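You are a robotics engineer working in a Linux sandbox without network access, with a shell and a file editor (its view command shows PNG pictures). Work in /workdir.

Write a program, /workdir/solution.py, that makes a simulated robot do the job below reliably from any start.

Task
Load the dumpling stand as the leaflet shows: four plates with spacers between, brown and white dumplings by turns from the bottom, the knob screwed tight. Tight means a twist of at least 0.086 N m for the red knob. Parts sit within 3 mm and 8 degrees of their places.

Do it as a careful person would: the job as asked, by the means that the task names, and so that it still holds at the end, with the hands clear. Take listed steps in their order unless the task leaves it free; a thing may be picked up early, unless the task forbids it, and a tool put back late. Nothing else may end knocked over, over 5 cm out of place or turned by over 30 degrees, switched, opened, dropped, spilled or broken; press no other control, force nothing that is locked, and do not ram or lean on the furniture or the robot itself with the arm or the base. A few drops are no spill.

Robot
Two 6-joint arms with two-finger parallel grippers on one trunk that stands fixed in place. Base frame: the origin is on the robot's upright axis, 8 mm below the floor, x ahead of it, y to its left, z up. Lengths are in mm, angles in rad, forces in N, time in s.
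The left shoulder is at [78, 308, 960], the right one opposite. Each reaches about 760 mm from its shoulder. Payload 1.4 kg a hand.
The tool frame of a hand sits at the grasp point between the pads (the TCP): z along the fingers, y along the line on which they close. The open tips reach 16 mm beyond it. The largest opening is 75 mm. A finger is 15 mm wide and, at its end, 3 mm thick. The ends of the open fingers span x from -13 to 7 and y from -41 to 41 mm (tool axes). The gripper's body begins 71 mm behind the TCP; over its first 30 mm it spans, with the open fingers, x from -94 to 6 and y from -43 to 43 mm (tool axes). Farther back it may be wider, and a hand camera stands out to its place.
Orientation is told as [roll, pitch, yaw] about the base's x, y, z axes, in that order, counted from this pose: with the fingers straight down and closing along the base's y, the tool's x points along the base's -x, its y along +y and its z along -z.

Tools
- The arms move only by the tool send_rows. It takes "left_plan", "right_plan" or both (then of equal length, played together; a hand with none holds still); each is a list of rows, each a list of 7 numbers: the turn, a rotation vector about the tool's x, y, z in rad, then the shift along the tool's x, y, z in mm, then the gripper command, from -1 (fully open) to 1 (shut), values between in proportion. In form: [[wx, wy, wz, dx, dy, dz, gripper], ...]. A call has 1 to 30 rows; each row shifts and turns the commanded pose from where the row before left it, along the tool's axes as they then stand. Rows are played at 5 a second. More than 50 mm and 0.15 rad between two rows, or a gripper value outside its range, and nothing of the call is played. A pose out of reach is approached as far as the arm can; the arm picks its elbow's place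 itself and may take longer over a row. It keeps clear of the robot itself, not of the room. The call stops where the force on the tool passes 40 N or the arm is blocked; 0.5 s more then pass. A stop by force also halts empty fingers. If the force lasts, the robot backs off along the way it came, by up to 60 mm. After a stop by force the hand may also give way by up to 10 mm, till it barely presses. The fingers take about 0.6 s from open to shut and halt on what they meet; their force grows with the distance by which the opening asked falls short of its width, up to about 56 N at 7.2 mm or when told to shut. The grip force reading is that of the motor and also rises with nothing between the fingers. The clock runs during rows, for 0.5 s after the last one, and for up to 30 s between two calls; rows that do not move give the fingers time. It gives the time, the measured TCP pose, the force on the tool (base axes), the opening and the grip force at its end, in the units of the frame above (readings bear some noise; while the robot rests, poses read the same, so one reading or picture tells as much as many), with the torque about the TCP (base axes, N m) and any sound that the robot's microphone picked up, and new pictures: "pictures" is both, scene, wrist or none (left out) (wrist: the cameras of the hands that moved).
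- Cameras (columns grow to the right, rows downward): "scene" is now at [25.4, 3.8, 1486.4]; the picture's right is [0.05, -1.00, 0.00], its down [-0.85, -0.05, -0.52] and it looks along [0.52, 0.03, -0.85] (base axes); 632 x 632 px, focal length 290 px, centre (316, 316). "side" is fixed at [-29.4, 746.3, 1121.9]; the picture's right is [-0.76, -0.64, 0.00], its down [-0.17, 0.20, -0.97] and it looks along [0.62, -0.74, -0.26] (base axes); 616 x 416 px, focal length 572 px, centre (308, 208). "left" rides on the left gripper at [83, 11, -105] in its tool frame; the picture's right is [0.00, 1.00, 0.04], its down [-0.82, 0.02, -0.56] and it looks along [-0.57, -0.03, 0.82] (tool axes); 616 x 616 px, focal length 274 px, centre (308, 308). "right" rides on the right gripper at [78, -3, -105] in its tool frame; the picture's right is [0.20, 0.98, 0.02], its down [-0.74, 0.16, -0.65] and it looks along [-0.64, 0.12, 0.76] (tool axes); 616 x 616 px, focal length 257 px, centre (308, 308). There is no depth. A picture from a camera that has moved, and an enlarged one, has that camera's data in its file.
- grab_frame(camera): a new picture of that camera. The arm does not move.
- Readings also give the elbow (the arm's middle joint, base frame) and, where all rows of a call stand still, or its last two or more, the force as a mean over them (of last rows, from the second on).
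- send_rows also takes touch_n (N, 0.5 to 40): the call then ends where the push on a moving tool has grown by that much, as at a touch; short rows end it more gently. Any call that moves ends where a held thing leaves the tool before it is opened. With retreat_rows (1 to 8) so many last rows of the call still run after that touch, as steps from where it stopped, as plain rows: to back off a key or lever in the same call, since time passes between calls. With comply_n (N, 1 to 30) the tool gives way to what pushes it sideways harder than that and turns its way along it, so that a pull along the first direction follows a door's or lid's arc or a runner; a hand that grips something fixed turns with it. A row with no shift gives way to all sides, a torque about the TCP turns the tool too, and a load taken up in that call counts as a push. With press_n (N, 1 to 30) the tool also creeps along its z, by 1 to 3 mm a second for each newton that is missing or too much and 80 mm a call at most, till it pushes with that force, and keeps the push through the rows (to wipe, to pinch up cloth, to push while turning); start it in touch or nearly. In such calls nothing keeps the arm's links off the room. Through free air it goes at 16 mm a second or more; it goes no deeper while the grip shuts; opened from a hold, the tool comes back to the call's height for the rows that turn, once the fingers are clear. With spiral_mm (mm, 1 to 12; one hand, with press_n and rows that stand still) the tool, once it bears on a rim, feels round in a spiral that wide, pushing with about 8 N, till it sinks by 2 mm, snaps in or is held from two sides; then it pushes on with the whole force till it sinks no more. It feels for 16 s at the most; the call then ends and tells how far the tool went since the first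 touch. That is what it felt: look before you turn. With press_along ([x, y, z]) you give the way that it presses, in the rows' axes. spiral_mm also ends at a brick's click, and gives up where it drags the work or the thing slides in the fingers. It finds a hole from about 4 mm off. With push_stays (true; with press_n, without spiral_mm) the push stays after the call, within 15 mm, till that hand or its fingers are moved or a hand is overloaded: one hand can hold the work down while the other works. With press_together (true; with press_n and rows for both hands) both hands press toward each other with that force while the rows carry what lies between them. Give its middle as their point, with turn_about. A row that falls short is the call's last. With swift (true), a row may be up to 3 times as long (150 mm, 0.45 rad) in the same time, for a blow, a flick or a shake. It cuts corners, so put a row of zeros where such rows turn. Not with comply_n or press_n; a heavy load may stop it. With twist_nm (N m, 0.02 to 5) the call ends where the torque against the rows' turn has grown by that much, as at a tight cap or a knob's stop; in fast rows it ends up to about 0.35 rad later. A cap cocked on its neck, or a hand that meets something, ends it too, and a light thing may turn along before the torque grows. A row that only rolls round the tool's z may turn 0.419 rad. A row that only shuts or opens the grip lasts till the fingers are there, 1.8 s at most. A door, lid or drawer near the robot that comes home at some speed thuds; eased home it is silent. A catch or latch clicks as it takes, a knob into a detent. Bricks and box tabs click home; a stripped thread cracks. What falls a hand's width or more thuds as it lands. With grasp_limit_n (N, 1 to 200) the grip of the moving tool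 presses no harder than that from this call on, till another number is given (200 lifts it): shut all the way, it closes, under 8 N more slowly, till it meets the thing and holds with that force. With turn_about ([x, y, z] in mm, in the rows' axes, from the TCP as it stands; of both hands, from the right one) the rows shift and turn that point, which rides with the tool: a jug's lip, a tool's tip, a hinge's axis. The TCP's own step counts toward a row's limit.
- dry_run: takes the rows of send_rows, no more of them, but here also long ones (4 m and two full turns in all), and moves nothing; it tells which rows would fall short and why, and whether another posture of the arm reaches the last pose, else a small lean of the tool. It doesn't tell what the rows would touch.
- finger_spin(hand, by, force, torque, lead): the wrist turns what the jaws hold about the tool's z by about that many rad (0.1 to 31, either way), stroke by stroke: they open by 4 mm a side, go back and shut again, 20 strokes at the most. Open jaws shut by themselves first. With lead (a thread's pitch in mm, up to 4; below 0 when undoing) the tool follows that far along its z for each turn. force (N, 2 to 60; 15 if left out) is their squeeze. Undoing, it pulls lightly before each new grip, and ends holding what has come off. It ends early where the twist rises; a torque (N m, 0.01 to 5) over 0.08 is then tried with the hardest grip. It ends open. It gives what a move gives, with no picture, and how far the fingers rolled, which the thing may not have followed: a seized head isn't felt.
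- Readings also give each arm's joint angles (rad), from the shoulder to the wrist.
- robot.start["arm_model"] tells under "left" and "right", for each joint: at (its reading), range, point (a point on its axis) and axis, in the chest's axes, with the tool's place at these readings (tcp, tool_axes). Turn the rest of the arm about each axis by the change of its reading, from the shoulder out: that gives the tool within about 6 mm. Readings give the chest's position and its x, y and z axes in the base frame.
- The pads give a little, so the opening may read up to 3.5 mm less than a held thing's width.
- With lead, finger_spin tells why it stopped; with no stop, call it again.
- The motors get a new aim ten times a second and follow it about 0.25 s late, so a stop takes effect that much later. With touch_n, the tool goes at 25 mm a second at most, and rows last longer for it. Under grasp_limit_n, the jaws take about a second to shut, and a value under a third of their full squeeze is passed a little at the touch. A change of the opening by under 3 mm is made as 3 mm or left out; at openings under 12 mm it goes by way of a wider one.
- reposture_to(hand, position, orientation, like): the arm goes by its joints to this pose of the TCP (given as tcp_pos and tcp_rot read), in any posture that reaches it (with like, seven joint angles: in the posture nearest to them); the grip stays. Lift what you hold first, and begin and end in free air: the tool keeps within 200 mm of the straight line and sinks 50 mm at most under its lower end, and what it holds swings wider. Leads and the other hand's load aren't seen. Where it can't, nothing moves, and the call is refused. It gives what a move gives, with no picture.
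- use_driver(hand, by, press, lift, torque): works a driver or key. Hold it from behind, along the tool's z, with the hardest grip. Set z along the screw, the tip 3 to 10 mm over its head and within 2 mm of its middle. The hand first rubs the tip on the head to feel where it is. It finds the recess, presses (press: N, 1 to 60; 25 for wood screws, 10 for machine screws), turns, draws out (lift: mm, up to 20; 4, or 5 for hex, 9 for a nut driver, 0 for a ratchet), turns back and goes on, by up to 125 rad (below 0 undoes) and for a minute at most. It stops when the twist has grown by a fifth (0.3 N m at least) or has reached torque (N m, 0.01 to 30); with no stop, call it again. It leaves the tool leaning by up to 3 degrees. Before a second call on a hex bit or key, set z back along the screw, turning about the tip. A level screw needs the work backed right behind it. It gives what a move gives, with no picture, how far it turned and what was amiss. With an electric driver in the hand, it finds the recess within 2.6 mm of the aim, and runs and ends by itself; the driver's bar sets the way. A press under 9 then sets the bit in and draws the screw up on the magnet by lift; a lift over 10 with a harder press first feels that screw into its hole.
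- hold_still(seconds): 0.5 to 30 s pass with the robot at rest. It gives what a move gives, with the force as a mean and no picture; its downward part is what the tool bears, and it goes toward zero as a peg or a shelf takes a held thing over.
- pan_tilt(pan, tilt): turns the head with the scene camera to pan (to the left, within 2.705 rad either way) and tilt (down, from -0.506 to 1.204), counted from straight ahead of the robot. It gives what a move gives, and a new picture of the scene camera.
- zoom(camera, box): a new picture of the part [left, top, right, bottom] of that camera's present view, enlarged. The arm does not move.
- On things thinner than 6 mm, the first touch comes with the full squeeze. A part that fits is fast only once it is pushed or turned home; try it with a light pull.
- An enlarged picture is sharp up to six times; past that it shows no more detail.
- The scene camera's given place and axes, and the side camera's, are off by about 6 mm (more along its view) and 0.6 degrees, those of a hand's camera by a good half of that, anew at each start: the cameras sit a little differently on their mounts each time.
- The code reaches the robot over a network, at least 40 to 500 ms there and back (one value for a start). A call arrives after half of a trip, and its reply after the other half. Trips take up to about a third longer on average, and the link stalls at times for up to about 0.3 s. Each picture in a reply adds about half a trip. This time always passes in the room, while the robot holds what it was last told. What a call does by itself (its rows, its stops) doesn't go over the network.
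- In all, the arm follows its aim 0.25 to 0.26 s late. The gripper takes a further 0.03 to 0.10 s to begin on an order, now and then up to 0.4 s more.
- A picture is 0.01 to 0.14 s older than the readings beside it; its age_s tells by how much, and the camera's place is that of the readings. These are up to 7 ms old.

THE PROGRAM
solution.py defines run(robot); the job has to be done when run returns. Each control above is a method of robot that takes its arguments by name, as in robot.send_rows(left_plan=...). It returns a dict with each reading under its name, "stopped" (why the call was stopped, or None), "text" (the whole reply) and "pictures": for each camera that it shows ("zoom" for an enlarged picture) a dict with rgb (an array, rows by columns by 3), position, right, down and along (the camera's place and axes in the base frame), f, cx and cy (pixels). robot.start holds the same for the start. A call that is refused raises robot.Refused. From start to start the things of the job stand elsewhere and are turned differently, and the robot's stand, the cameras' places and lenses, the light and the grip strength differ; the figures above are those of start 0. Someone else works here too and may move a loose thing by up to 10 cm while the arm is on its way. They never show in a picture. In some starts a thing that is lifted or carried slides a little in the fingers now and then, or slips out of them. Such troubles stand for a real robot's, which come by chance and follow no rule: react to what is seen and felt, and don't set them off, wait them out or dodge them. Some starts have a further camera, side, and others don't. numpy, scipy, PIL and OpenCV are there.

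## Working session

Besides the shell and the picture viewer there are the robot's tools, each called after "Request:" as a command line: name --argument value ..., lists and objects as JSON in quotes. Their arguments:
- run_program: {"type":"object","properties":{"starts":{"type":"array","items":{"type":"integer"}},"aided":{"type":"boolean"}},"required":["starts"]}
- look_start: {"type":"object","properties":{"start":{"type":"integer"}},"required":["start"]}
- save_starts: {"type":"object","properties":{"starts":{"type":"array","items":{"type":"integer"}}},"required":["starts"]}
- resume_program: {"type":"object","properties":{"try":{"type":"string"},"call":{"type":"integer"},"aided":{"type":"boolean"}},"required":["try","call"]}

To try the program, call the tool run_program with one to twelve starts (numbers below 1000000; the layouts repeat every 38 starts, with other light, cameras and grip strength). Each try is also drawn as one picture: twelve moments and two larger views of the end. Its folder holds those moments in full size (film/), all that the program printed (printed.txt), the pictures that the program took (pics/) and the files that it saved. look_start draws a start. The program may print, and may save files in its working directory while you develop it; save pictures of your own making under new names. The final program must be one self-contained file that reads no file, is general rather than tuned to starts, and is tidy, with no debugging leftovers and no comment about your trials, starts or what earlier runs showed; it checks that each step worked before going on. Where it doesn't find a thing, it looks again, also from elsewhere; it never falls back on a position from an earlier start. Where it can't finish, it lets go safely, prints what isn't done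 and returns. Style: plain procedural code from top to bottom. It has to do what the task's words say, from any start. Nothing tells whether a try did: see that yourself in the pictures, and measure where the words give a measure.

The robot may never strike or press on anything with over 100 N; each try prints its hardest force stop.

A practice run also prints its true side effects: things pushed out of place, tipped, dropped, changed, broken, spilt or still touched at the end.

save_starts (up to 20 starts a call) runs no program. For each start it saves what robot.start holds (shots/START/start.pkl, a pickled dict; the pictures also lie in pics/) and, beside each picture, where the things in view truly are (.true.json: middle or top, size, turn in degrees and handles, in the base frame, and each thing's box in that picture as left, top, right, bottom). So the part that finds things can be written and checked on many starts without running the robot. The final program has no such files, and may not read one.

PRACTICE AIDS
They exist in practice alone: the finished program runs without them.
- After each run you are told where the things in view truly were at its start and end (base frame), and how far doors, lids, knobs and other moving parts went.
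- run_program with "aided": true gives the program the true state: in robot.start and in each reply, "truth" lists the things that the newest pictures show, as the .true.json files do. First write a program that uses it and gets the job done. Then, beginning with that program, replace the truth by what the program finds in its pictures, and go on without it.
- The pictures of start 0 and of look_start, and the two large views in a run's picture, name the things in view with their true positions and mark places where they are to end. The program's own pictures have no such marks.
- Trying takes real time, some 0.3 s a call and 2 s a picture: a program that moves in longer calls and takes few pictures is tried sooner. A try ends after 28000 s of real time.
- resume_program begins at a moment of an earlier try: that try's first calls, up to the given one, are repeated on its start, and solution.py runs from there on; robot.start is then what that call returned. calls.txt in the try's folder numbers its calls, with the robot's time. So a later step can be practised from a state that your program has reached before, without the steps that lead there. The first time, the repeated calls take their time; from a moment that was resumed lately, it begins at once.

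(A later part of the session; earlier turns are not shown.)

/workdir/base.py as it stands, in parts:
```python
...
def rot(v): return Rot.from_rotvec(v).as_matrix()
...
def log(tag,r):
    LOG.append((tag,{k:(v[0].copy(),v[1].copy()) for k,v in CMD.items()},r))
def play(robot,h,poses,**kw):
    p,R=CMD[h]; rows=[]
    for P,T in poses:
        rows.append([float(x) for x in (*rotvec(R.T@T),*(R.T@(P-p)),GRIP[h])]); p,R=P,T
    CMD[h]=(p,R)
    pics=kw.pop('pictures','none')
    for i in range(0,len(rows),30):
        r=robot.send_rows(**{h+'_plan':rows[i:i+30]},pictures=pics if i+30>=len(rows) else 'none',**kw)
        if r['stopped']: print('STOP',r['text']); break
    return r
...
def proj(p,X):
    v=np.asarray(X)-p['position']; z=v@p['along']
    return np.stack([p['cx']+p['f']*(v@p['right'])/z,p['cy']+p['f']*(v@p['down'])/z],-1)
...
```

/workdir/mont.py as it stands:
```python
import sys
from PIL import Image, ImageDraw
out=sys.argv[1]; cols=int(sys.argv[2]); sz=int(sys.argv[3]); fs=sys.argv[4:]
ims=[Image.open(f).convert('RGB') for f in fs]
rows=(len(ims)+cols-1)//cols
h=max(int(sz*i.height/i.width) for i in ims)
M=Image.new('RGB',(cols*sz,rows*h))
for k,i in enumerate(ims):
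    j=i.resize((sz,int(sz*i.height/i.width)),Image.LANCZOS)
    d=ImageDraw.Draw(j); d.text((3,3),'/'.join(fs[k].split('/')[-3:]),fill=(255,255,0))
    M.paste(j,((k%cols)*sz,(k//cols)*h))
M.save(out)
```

Request:
run_program --starts '[4]' --aided true

```text
start 4: the program ran to its end; ended at 75 s after 55 calls; force stops 0; side effects: none; picture: runs/005_start4/film.png
truly, at the start (base frame, mm): stand foot middle [517.0, -38.0, 841.0], turned -88.0 degrees; steamer plate middle [588.0, 99.0, 760.0], turned -69.0 degrees; brown dumpling middle [487.0, -393.0, 770.0], turned -87.0 degrees; brown dumpling middle [423.0, -403.0, 770.0], turned -164.0 degrees; brown dumpling middle [369.0, -387.0, 770.0], turned -63.0 degrees; black spacer middle [412.0, 27.0, 759.0], turned 0.0 degrees; steamer plate middle [627.0, 254.0, 760.0], turned 6.0 degrees; white dumpling middle [498.0, -256.0, 770.0], turned 72.0 degrees; white dumpling middle [443.0, -242.0, 770.0], turned -16.0 degrees; white dumpling middle [364.0, -246.0, 770.0], turned -124.0 degrees; black spacer middle [408.0, -45.0, 759.0], turned -162.0 degrees; steamer plate middle [426.0, 148.0, 760.0], turned -53.0 degrees; brown dumpling middle [498.0, -339.0, 770.0], turned 143.0 degrees; brown dumpling middle [446.0, -326.0, 770.0], turned -45.0 degrees; brown dumpling middle [381.0, -322.0, 770.0], turned 32.0 degrees; black spacer middle [392.0, -99.0, 759.0], turned -22.0 degrees
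truly, at the end (base frame, mm): stand foot middle [554.0, -80.0, 841.0], turned -87.0 degrees; steamer plate middle [588.0, 99.0, 760.0], turned -69.0 degrees; brown dumpling middle [487.0, -393.0, 770.0], turned -87.0 degrees; brown dumpling middle [423.0, -403.0, 770.0], turned -164.0 degrees; brown dumpling middle [369.0, -387.0, 770.0], turned -63.0 degrees; black spacer middle [412.0, 27.0, 759.0], turned 0.0 degrees; steamer plate middle [627.0, 254.0, 760.0], turned 6.0 degrees; white dumpling middle [498.0, -256.0, 770.0], turned 72.0 degrees; white dumpling middle [443.0, -242.0, 770.0], turned -16.0 degrees; white dumpling middle [364.0, -246.0, 770.0], turned -124.0 degrees; black spacer middle [408.0, -45.0, 759.0], turned -162.0 degrees; steamer plate middle [426.0, 148.0, 760.0], turned -53.0 degrees; brown dumpling middle [498.0, -339.0, 770.0], turned 143.0 degrees; brown dumpling middle [446.0, -326.0, 770.0], turned -45.0 degrees; brown dumpling middle [381.0, -322.0, 770.0], turned 32.0 degrees; black spacer middle [392.0, -99.0, 759.0], turned -22.0 degrees
```

```bash
cd /workdir; d=runs/005_start4; python3 mont.py pics/m.png 4 480 $(ls $d/pics/*_zoom.png | sed -n '1,15p'); python3 mont.py pics/m2.png 2 616 $(ls $d/pics/*_zoom.png | sed -n '16,19p'); python3 -c "
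import pickle
L=pickle.load(open('$d/log.pkl','rb'))
print([t for _,_,r in L for t in r.get('truth',[]) if 'knob' in t['name']][:1]); print({t['name']:t for _,_,r in L for t in r.get('truth',[])})"
```

```text
[]
{'stand foot': {'name': 'stand foot', 'centre': [554.0, -80.0, 841.0], 'size': [106.0, 104.0, 185.0], 'yaw': -87.0, 'tilt': 0, 'foot_top_z': [749.0, 933.0]}, 'steamer plate': {'name': 'steamer plate', 'centre': [426.0, 148.0, 760.0], 'size': [129.0, 131.0, 23.0], 'yaw': -53.0, 'tilt': 0, 'foot_top_z': [749.0, 771.0]}, 'brown dumpling': {'name': 'brown dumpling', 'centre': [381.0, -322.0, 770.0], 'size': [34.0, 33.0, 35.0], 'yaw': 32.0, 'tilt': 0, 'foot_top_z': [752.0, 788.0]}, 'black spacer': {'name': 'black spacer', 'centre': [392.0, -99.0, 759.0], 'size': [17.0, 17.0, 21.0], 'yaw': -22.0, 'tilt': 0, 'foot_top_z': [749.0, 769.0]}, 'white dumpling': {'name': 'white dumpling', 'centre': [364.0, -246.0, 770.0], 'size': [34.0, 33.0, 35.0], 'yaw': -124.0, 'tilt': 0, 'foot_top_z': [752.0, 788.0]}}
```

View /workdir/pics/m.png

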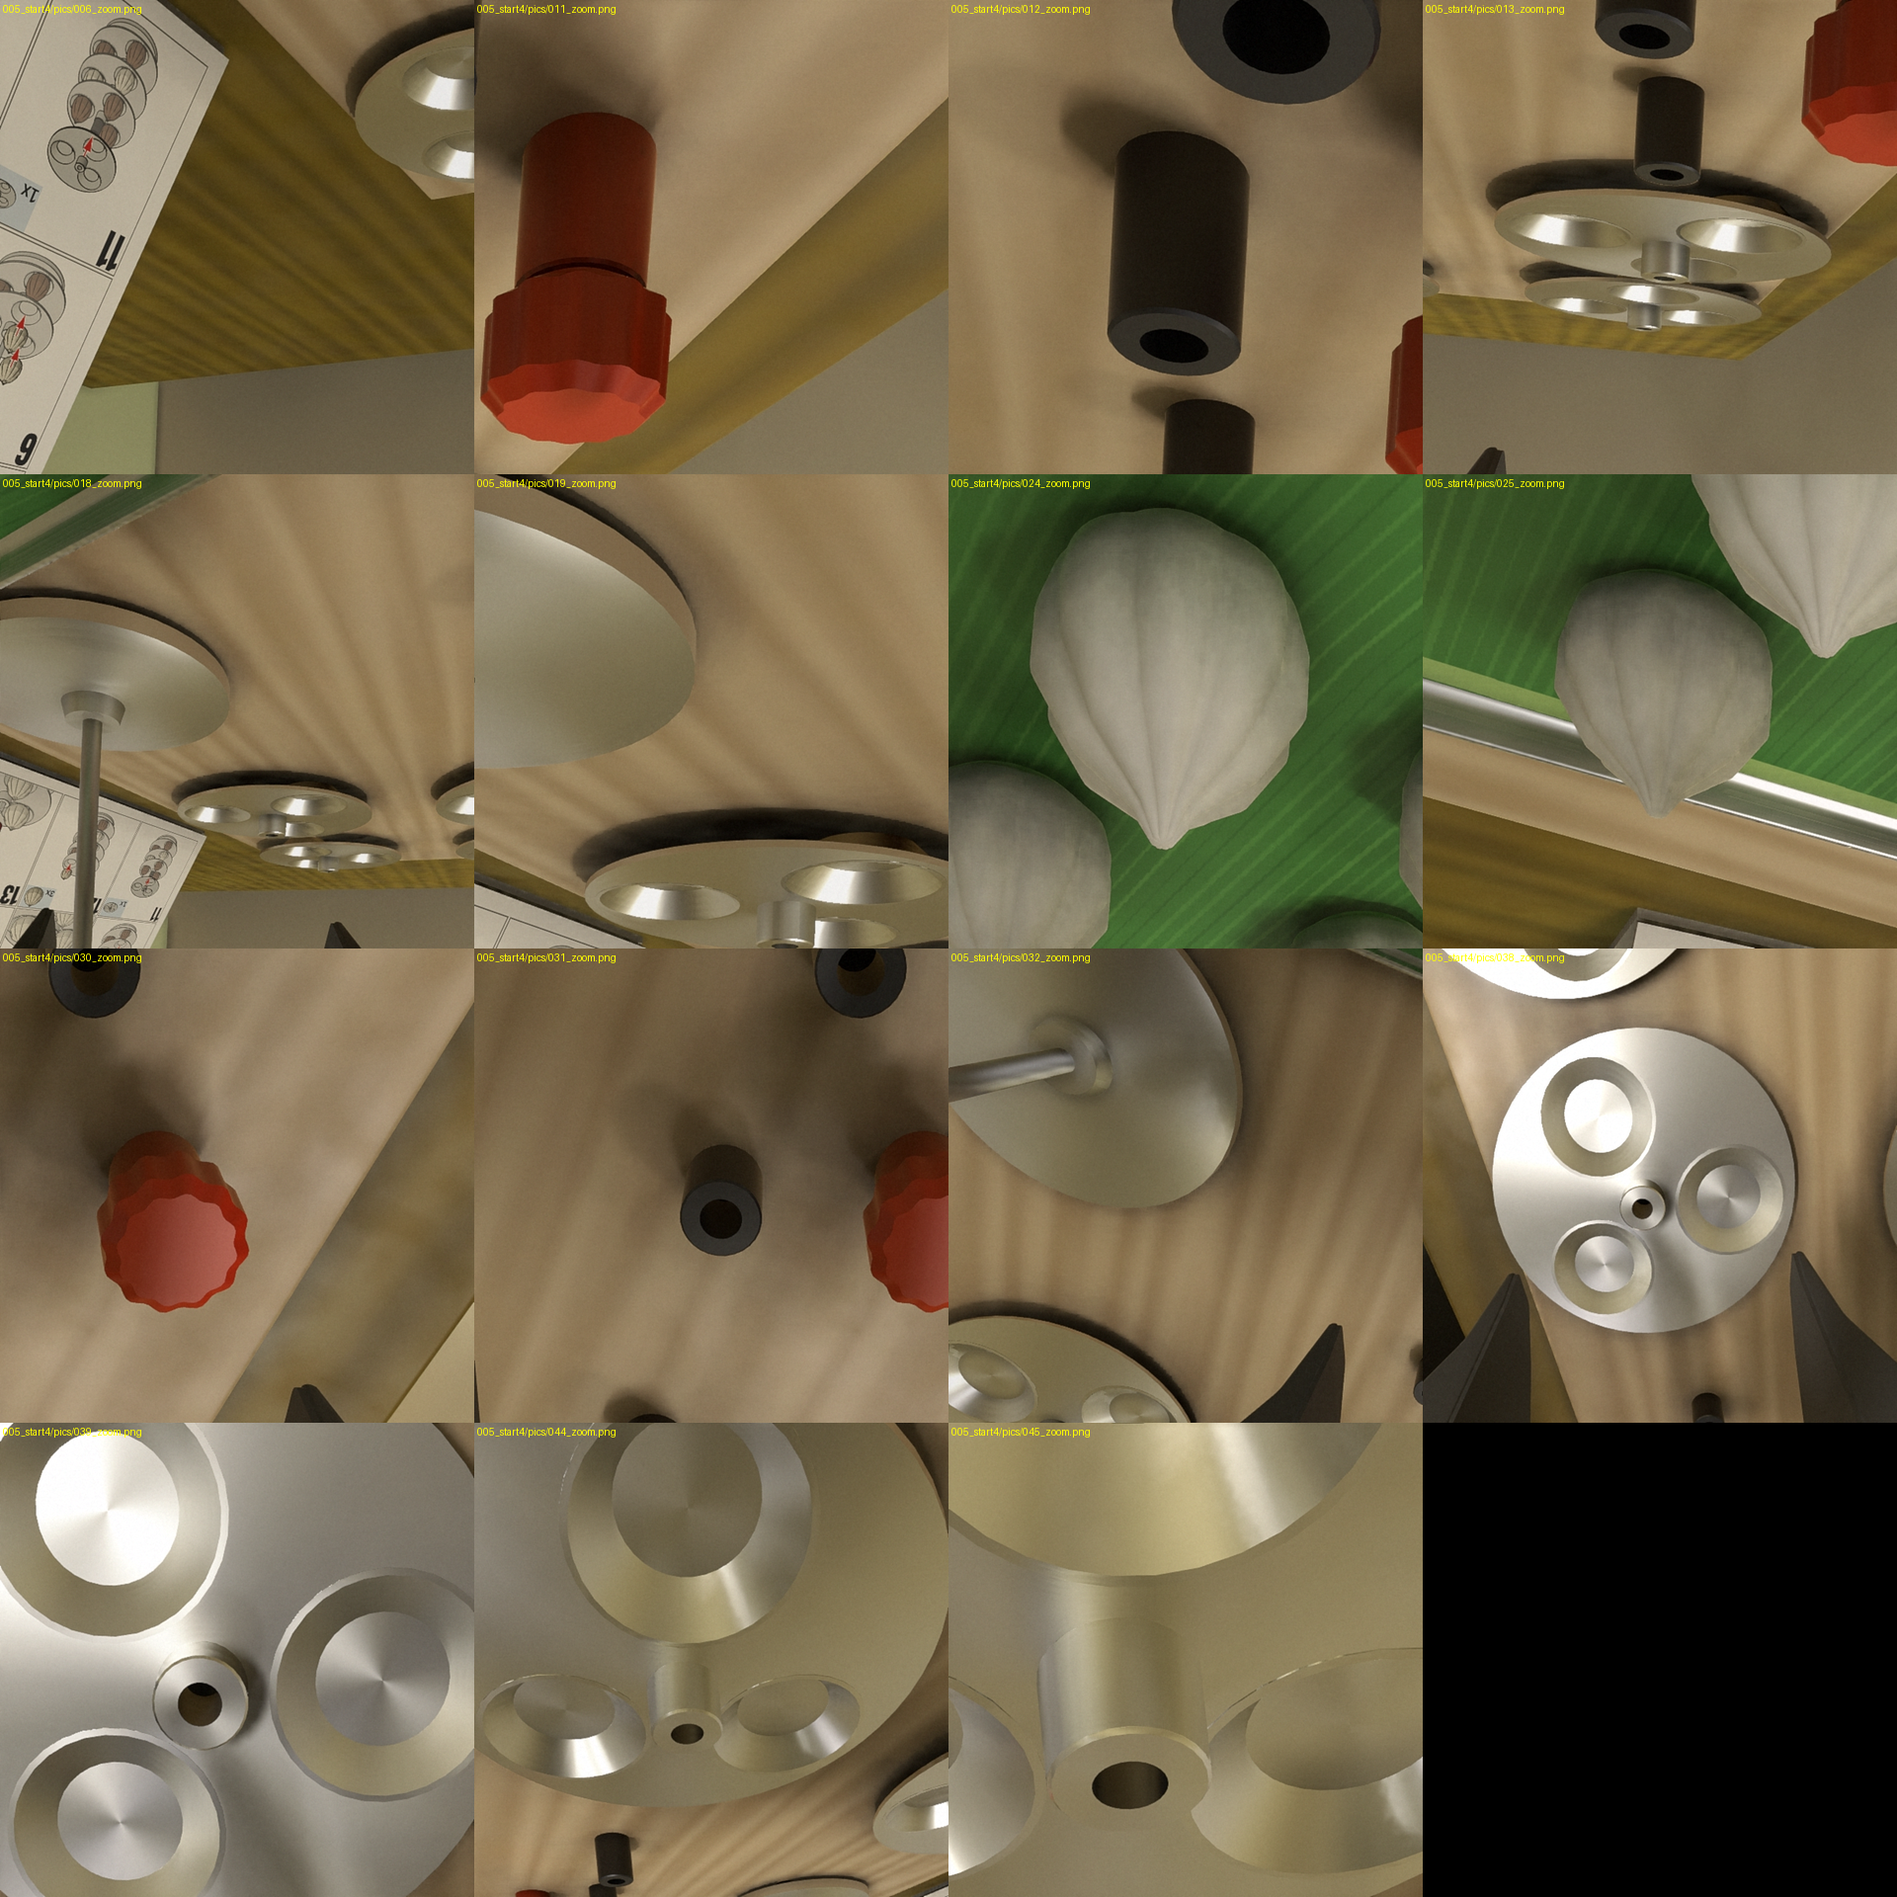

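View /workdir/pics/m2.png

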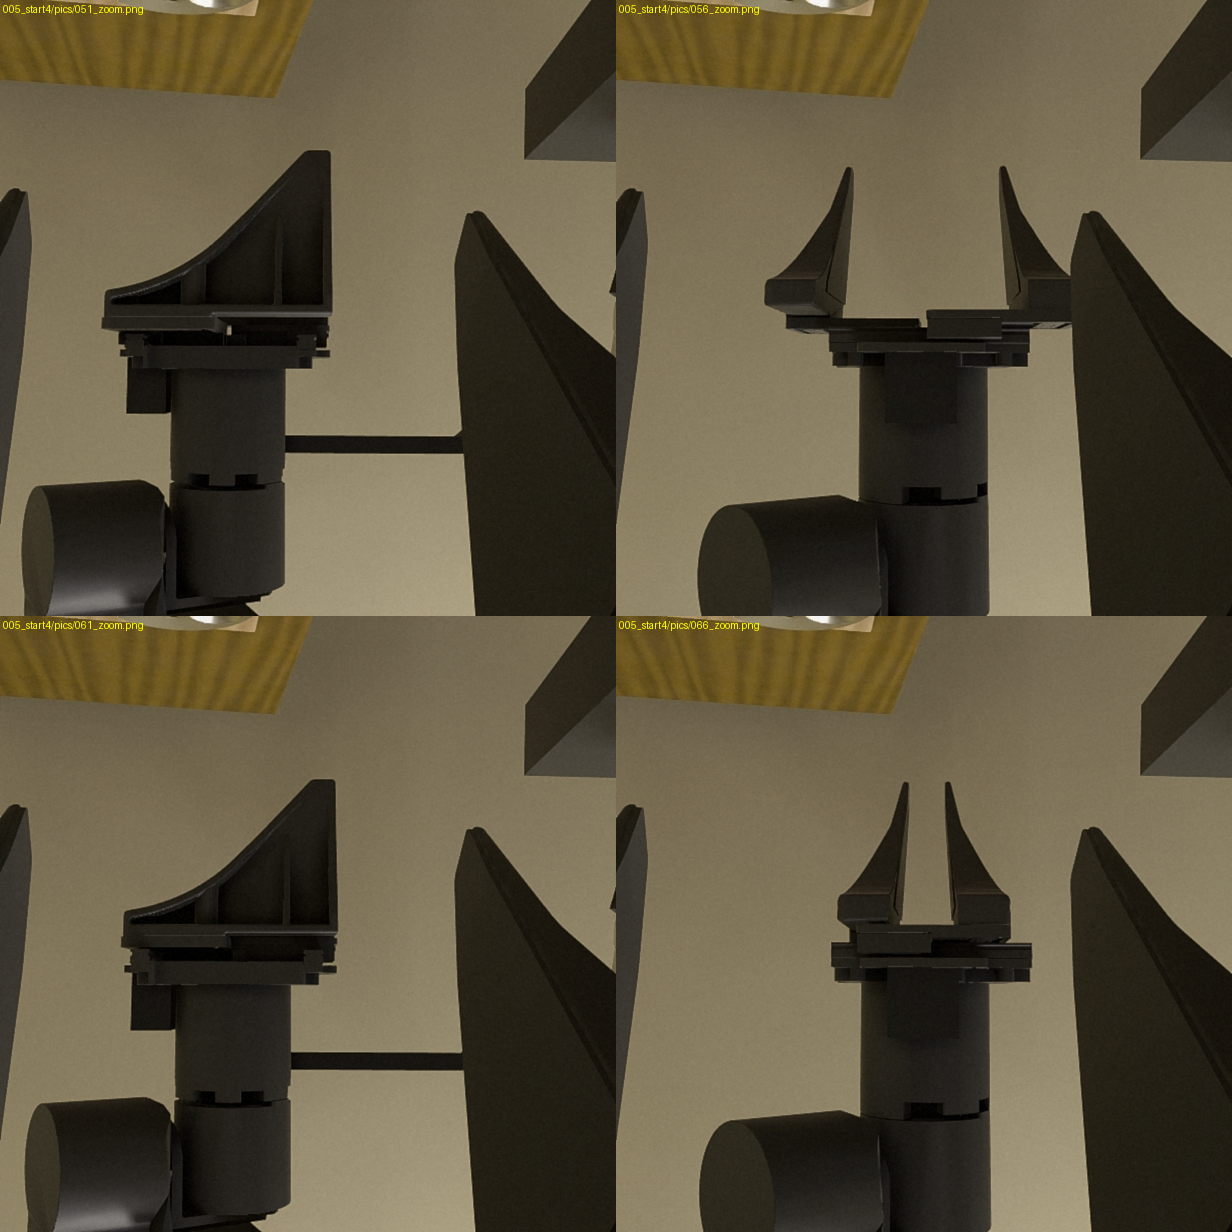

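```bash
cd /workdir; cat > vis0.py <<'EOF'
from base import *
import cv2
from scipy.optimize import least_squares
def outline(shape,pos,R,eye,step=2.5):
    P=[];T=[];ID=[]
    for k,(off,prof) in enumerate(shape):
        e=R.T@(eye-pos)-off; rho=np.hypot(e[0],e[1]); az=np.arctan2(e[1],e[0])
        prof=np.array(prof,float); d=np.diff(prof[:,:2],axis=0)
        for i,(r,z,m) in enumerate(prof):
            if 0<i<len(prof)-1 and m>0:
                a=az+np.linspace(0,2*np.pi,int(np.clip(2*np.pi*r/step,24,120)),endpoint=False)
                f=[d[j,1]*(rho*np.cos(a-az)-r)-d[j,0]*(e[2]-z)>0 for j in(i-1,i)]
                a=a[(f[0]^f[1]) if m==1 else (f[0]|f[1]) if m==2 else (f[0]&f[1])]
                P.append(off+np.c_[r*np.cos(a),r*np.sin(a),z+0*a]);T.append(np.c_[-np.sin(a),np.cos(a),0*a]);ID+=[(k,i,0,x) for x in a]
            if i<len(prof)-1 and d[i,1]>0.3:
                c=(r+d[i,0]*(e[2]-z)/d[i,1])/rho
                if abs(c)<1:
                    n=max(1,int(np.hypot(*d[i])/step)); t=(np.arange(n)+.5)/n
                    for a in(az+np.arccos(c),az-np.arccos(c)):
                        rr=r+t*d[i,0]
                        P.append(off+np.c_[rr*np.cos(a),rr*np.sin(a),z+t*d[i,1]]);T.append(np.tile([d[i,0]*np.cos(a),d[i,0]*np.sin(a),d[i,1]],(n,1))/np.hypot(*d[i]));ID+=[(k,i,x,a) for x in t]
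    return pos+np.vstack(P)@R.T,np.vstack(T)@R.T,np.array(ID)
def pts_from_id(shape,pos,R,ID):
    out=np.zeros((len(ID),3))
    for k,(off,prof) in enumerate(shape):
        m=ID[:,0]==k; prof=np.array(prof,float); i=ID[m,1].astype(int); t=ID[m,2:3]; a=ID[m,3]
        rz=prof[i,:2]*(1-t)+prof[i+1,:2]*t
        out[m]=off+np.c_[rz[:,0]*np.cos(a),rz[:,0]*np.sin(a),rz[:,1]]
    return pos+out@R.T
def project(p,eye,C,X):
    v=(X-eye)@C.T
    return np.array([p['cx'],p['cy']])+p['f']*v[...,:2]/np.maximum(v[...,2:],1)
def sample(img,uv):
    s=uv.shape[:-1]; m=(uv-.5).astype(np.float32).reshape(s[0],-1,2)
    return cv2.remap(img,m,None,cv2.INTER_LINEAR,borderMode=cv2.BORDER_REPLICATE).reshape(*s,-1)
def normals(p,eye,C,X,T):
    u=project(p,eye,C,X); t=project(p,eye,C,X+.01*T)-u; t/=np.linalg.norm(t,axis=1,keepdims=True)+1e-12
    return u,np.c_[-t[:,1],t[:,0]]
def edges(p,u,n,reach):
    if 'sm' not in p: p['sm']=cv2.GaussianBlur(p['rgb'].astype(np.float32),(0,0),.8)
    k=np.arange(-reach-1,reach+1.01,.5); t=np.c_[n[:,1],-n[:,0]]
    pr=sum(sample(p['sm'],u[:,None]+k[None,:,None]*n[:,None]+s*t[:,None]) for s in(-1.5,0,1.5))/3
    g=np.linalg.norm(pr[:,2:]-pr[:,:-2],axis=2); k=k[2:-2]
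    pk=(g[:,1:-1]>=g[:,:-2])&(g[:,1:-1]>g[:,2:])
    sc=pk*np.sqrt(g[:,1:-1])*np.exp(-.5*(k/reach)**2); j=sc.argmax(1); i=np.arange(len(j))
    a,b,c=g[i,j],g[i,j+1],g[i,j+2]
    return k[j]+.25*(a-c)/np.minimum(a-2*b+c,-1e-6),b*(sc.max(1)>0)
def shift_search(p,u,n,reach,sig):
    img=cv2.GaussianBlur(p['rgb'].astype(np.float32),(0,0),sig)
    gx=cv2.Sobel(img,cv2.CV_32F,1,0)/8*sig; gy=cv2.Sobel(img,cv2.CV_32F,0,1)/8*sig
    a=(gx*gx).sum(2);b=(gx*gy).sum(2);c=(gy*gy).sum(2); F=np.dstack([a-c,2*b])/(a+c+6)[...,None]
    F[[0,-1]]=0;F[:,[0,-1]]=0
    k=np.arange(-reach,reach+.01,sig); S=np.stack(np.meshgrid(k,k),-1).reshape(-1,2)
    v=sample(F,u[:,None]+S[None]); sc=(v[...,0]*(n[:,0]**2-n[:,1]**2)[:,None]+v[...,1]*(2*n[:,0]*n[:,1])[:,None]).mean(0)
    return S[sc.argmax()],sc.max()
O=np.zeros(3)
D0=dict(pR=65,pz=9,hr=8.8,pH=22.6,br=4.4,wc=37,wR=23,wr=14.5,wz=1,sr=8.5,sH=20.7,sb=4.4,fR=52.5,fz=4,cR=10.5,cz=10,cr=9,cH=15,rr=3.9,ks=10,kz=20.5,kR=13.5,kh=23,kh2=35,kt=11.5,kH=37,
  d0=11,d1=14.5,d2=16.3,d3=16.3,d4=14,d5=9.5,d6=4.5,d7=1.5,dH=35.3)
def shapes(D):
    g=type('o',(),D)
    return dict(plate=[(O,[(0,g.pz-1,0),(g.pR,g.pz-1,0),(g.pR,g.pz,2),(g.hr,g.pz,0),(g.hr,g.pH-.3,2),(g.br,g.pH,2),(g.br,0,0)])]+
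       [(g.wc*np.array([np.cos(a),np.sin(a),0]),[(g.wR+2,g.pz,0),(g.wR,g.pz,2),(g.wr,g.wz,3),(0,g.wz,0)]) for a in np.radians([0,120,240])],
     spacer=[(O,[(0,0,0),(g.sr,0.3,1),(g.sr,g.sH-.3,2),(g.sb,g.sH,2),(g.sb,0,0)])],
     foot=[(O,[(0,0,0),(g.fR,0,1),(g.fR,g.fz,2),(g.cR,g.cz,3),(g.cr,g.cH,2),(g.rr,g.cH,0),(g.rr,165,0),(0,165,0)])],
     knob=[(O,[(0,0,0),(g.ks,0,1),(g.ks,g.kz,0),(0,g.kz,0)]),(O,[(0,g.kh,0),(g.kR,g.kh,1),(g.kR,g.kh2,1),(g.kt,g.kH,2),(0,g.kH,0)])],
     dumpling=[(O,[(0,0,0)]+[(D[f'd{i}'],z*g.dH/35.3,1) for i,z in enumerate((0,3,8,14,20,26,31,35.3))]+[(0,g.dH,0)])])
def draw(p,U,col=(0,255,255),im=None):
    im=p['rgb'].copy() if im is None else im
    for u in U:
        if abs(u).max()<5000: cv2.circle(im,tuple(((u-.5)*16).astype(int)),12,col,-1,cv2.LINE_AA,4)
    return im
def grid(ims,cols,sz,fn='pics/m.png'):
    ims=[cv2.resize(i,(sz,sz),interpolation=cv2.INTER_AREA) for i in ims]
    while len(ims)%cols: ims.append(ims[0]*0)
    cv2.imwrite(fn,np.vstack([np.hstack(ims[i:i+cols]) for i in range(0,len(ims),cols)])[...,::-1])
def cam(p): return np.array(p['position'],float),Rot.from_matrix(np.array([p['right'],p['down'],p['along']])).as_matrix()
EOF
cat > dims.py <<'EOF'
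from vis0 import *
L=pickle.load(open('runs/005_start4/log.pkl','rb'))
Z=[r['pictures']['zoom'] for t,c,r in L if t.startswith('zoom')]
zb=748.7
OB=dict(k=['knob',[352,-55,zb],0],s1=['spacer',[408,-45,zb],0],s2=['spacer',[412,27,zb],0],s3=['spacer',[392,-99,zb],0],p1=['plate',[426,148,zb],-53],f=['foot',[554,-80,zb],0],p2=['plate',[588,99,zb],-69],
 d1=['dumpling',[443,-242,752.4],0],d2=['dumpling',[498,-256,752.4],0])
OBS=[(1,0,'k'),(2,0,'s1'),(3,0,'s2'),(3,0,'p1'),(4,1,'f'),(4,1,'p2'),(5,1,'p2'),(5,1,'f'),(6,2,'d1'),(7,2,'d2'),(8,3,'k'),(9,3,'s1'),(10,3,'f'),(11,4,'p1'),(12,4,'p1'),(13,5,'p1'),(14,5,'p1'),(13,5,'s2')]
import sys
W0=float(sys.argv[1])
keys=list(D0); on=list(OB)
x=np.zeros(len(keys)+36+3*len(on))
def unpack(x):
    D={k:D0[k]+x[i] for i,k in enumerate(keys)}
    return shapes(D),x[len(keys):len(keys)+36].reshape(6,6),x[len(keys)+36:].reshape(-1,3),D
def geo(S,cp,op,zi,vi,o):
    e,C=cam(Z[zi]); k=on.index(o)
    return S[OB[o][0]],np.array(OB[o][1])+[*op[k,:2],0],rot([0,0,np.radians(OB[o][2]+W0+op[k,2])]),e+cp[vi,:3],C@rot(-cp[vi,3:]/100)
# coarse
for zi,vi,o in[(2,0,'s1'),(4,1,'f'),(6,2,'d1'),(9,3,'s1'),(11,4,'p1'),(13,5,'p1')]:
    S,cp,op,D=unpack(x); sh,pos,R,e,C=geo(S,cp,op,zi,vi,o); X,T,ID=outline(sh,pos,R,e)
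    u,n=normals(Z[zi],e,C,X,T); s,sc=shift_search(Z[zi],u,n,100,3); print(s,sc)
    a=(pos-e)/np.linalg.norm(pos-e); b=np.r_[(project(Z[zi],e,C,pos)+s-[Z[zi]['cx'],Z[zi]['cy']])/Z[zi]['f'],1]@C; b/=np.linalg.norm(b)
    cp[vi,3:]=100*np.cross(b,a)
for it,reach in enumerate([30,30,25,20,15,12,10,8,6,5,4,3,3,3]):
    S,cp,op,D=unpack(x); M=[];ims={}
    for zi,vi,o in OBS:
        sh,pos,R,e,C=geo(S,cp,op,zi,vi,o); X,T,ID=outline(sh,pos,R,e,1.5)
        u,n=normals(Z[zi],e,C,X,T); ok=(u.min(1)>3)&(u.max(1)<613); u,n,ID=u[ok],n[ok],ID[ok]
        ims[zi]=draw(Z[zi],u,im=ims.get(zi))
        d,g=edges(Z[zi],u,n,reach); ok=g>4; M.append((ID[ok],(u+d[:,None]*n)[ok],n[ok]))
    def res(x):
        S,cp,op,D=unpack(x); r=[]
        for (zi,vi,o),(ID,u,n) in zip(OBS,M):
            sh,pos,R,e,C=geo(S,cp,op,zi,vi,o); r.append(((project(Z[zi],e,C,pts_from_id(sh,pos,R,ID))-u)*n).sum(1))
        r=np.concatenate(r)/(reach/4); r=np.sign(r)*np.sqrt(np.log1p(r*r))
        return np.r_[r,x[:len(keys)]/(.1 if it<3 else 1),x[0]*30,(cp/[4,4,4,4,4,4]).ravel(),(op[1:]/.1).ravel(),op[0]/5]
    x=least_squares(res,x,max_nfev=8).x
S,cp,op,D=unpack(x); print({k:round(float(v),2) for k,v in D.items()}); print(cp,op)
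grid(list(ims.values()),5,400)
EOF
python3 dims.py 90
```

```text
[-10.  26.] 0.8853856594923109
[-4. 14.] 0.4030370491994474
[-22.   2.] 0.7884377009724194
[11. 14.] 0.9189453263982623
[-22.  17.] 0.2659602481545174
[-40.  38.] 0.1734956315545487
{'pR': 65.06, 'pz': 10.09, 'hr': 9.4, 'pH': 22.23, 'br': 4.31, 'wc': 38.88, 'wR': 26.92, 'wr': 17.25, 'wz': 1.96, 'sr': 8.41, 'sH': 20.94, 'sb': 4.31, 'fR': 53.48, 'fz': 6.08, 'cR': 12.31, 'cz': 7.83, 'cr': 10.51, 'cH': 14.53, 'rr': 3.73, 'ks': 10.33, 'kz': 20.5, 'kR': 13.64, 'kh': 23.71, 'kh2': 34.84, 'kt': 12.29, 'kH': 38.63, 'd0': 12.31, 'd1': 15.35, 'd2': 16.85, 'd3': 17.03, 'd4': 14.71, 'd5': 9.93, 'd6': 4.2, 'd7': 1.31, 'dH': 34.45}
[[-3.51 -1.8   1.89 -1.6   0.23 -1.39]
 [-7.42 -0.66 -0.93  0.46 -0.04 -1.63]
 [-6.53  3.88  1.    0.31 -0.85 -2.61]
 [-5.4   0.26  2.76 -1.1  -2.04 -2.68]
 [ 5.74 -7.18  8.88  4.87 -2.44 -2.44]
 [ 5.54  2.2   0.15  4.8  -3.12 -1.39]] [[-0.87  2.94  0.  ]
 [-0.12  0.29  0.  ]
 [-0.1  -0.07 -0.  ]
 [ 0.    0.    0.  ]
 [ 0.02 -0.17  0.07]
 [ 0.23  0.13  0.  ]
 [-0.04 -0.18  0.  ]
 [ 0.02 -0.02  0.  ]
 [-0.01  0.01  0.  ]]
```

View /workdir/pics/m.png

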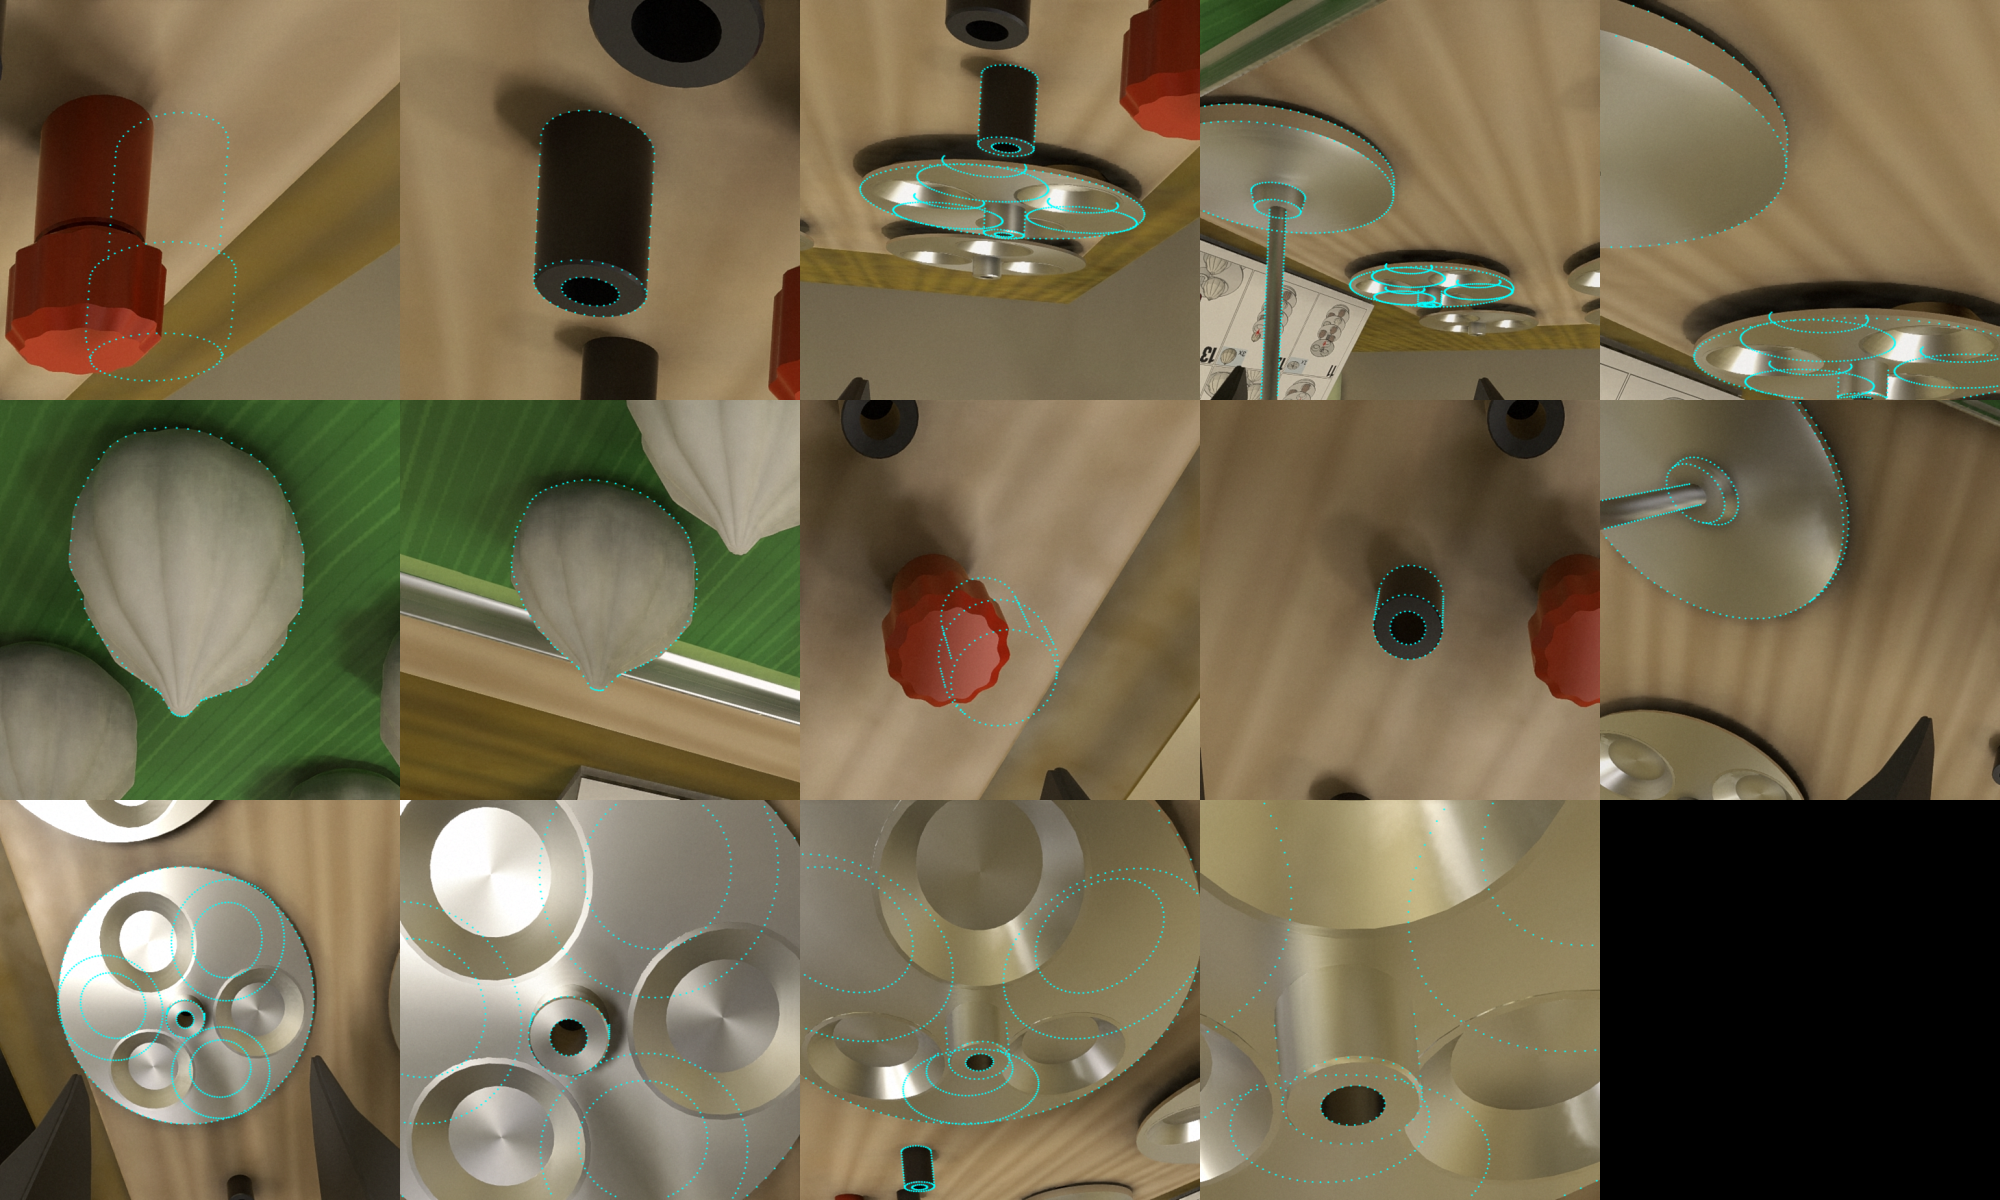

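```bash
cd /workdir; sed -i 's/\[352,-55,zb\]/[367,-62,zb]/; s/x\[0\]\*30,/x[0]*30,x[3]*30,/' dims.py; sed -i 's/pR=65,pz=9,hr=8.8/pR=65.3,pz=10,hr=9.4/; s/wc=37,wR=23,wr=14.5,wz=1,/wc=37,wR=23,wr=14.5,wz=2,/; s/fR=52.5,fz=4,cR=10.5,cz=10,cr=9,cH=15/fR=53.5,fz=6,cR=12.3,cz=8,cr=10.5,cH=14.5/' vis0.py; python3 dims.py 30
```

```text
[-10.  26.] 0.8853856594923555
[-4.  8.] 0.4565438110648274
[-22.   2.] 0.7884377009724808
[11. 14.] 0.9189453263982771
[-19.  20.] 0.6261776657653109
[-40.  38.] 0.26510142529649267
{'pR': 65.42, 'pz': 10.44, 'hr': 9.49, 'pH': 22.56, 'br': 4.35, 'wc': 37.99, 'wR': 22.7, 'wr': 14.2, 'wz': 2.64, 'sr': 8.46, 'sH': 21.07, 'sb': 4.33, 'fR': 53.48, 'fz': 5.96, 'cR': 12.35, 'cz': 8.04, 'cr': 10.52, 'cH': 14.75, 'rr': 3.73, 'ks': 10.38, 'kz': 20.5, 'kR': 14.66, 'kh': 24.67, 'kh2': 36.61, 'kt': 11.51, 'kH': 39.91, 'd0': 12.27, 'd1': 15.25, 'd2': 16.8, 'd3': 16.99, 'd4': 14.67, 'd5': 9.92, 'd6': 4.2, 'd7': 1.31, 'dH': 34.37}
[[-3.69 -2.99  2.63 -1.68  0.15 -1.34]
 [-8.11 -0.45 -0.65  0.6  -0.06 -1.88]
 [-6.32  4.01  0.34  0.42 -1.05 -2.73]
 [-4.89  0.59  3.19 -1.31 -1.94 -2.41]
 [ 7.   -7.51 10.7   4.9  -2.48 -4.38]
 [ 4.69  3.16  2.24  5.44 -3.13 -1.11]] [[-1.43  6.49  0.13]
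 [-0.12  0.15  0.  ]
 [-0.12  0.07 -0.  ]
 [ 0.   -0.   -0.  ]
 [-0.05 -0.14 -0.17]
 [ 0.4   0.39 -0.  ]
 [-0.11 -0.48 -0.05]
 [ 0.01 -0.02 -0.  ]
 [-0.01  0.01 -0.  ]]
```

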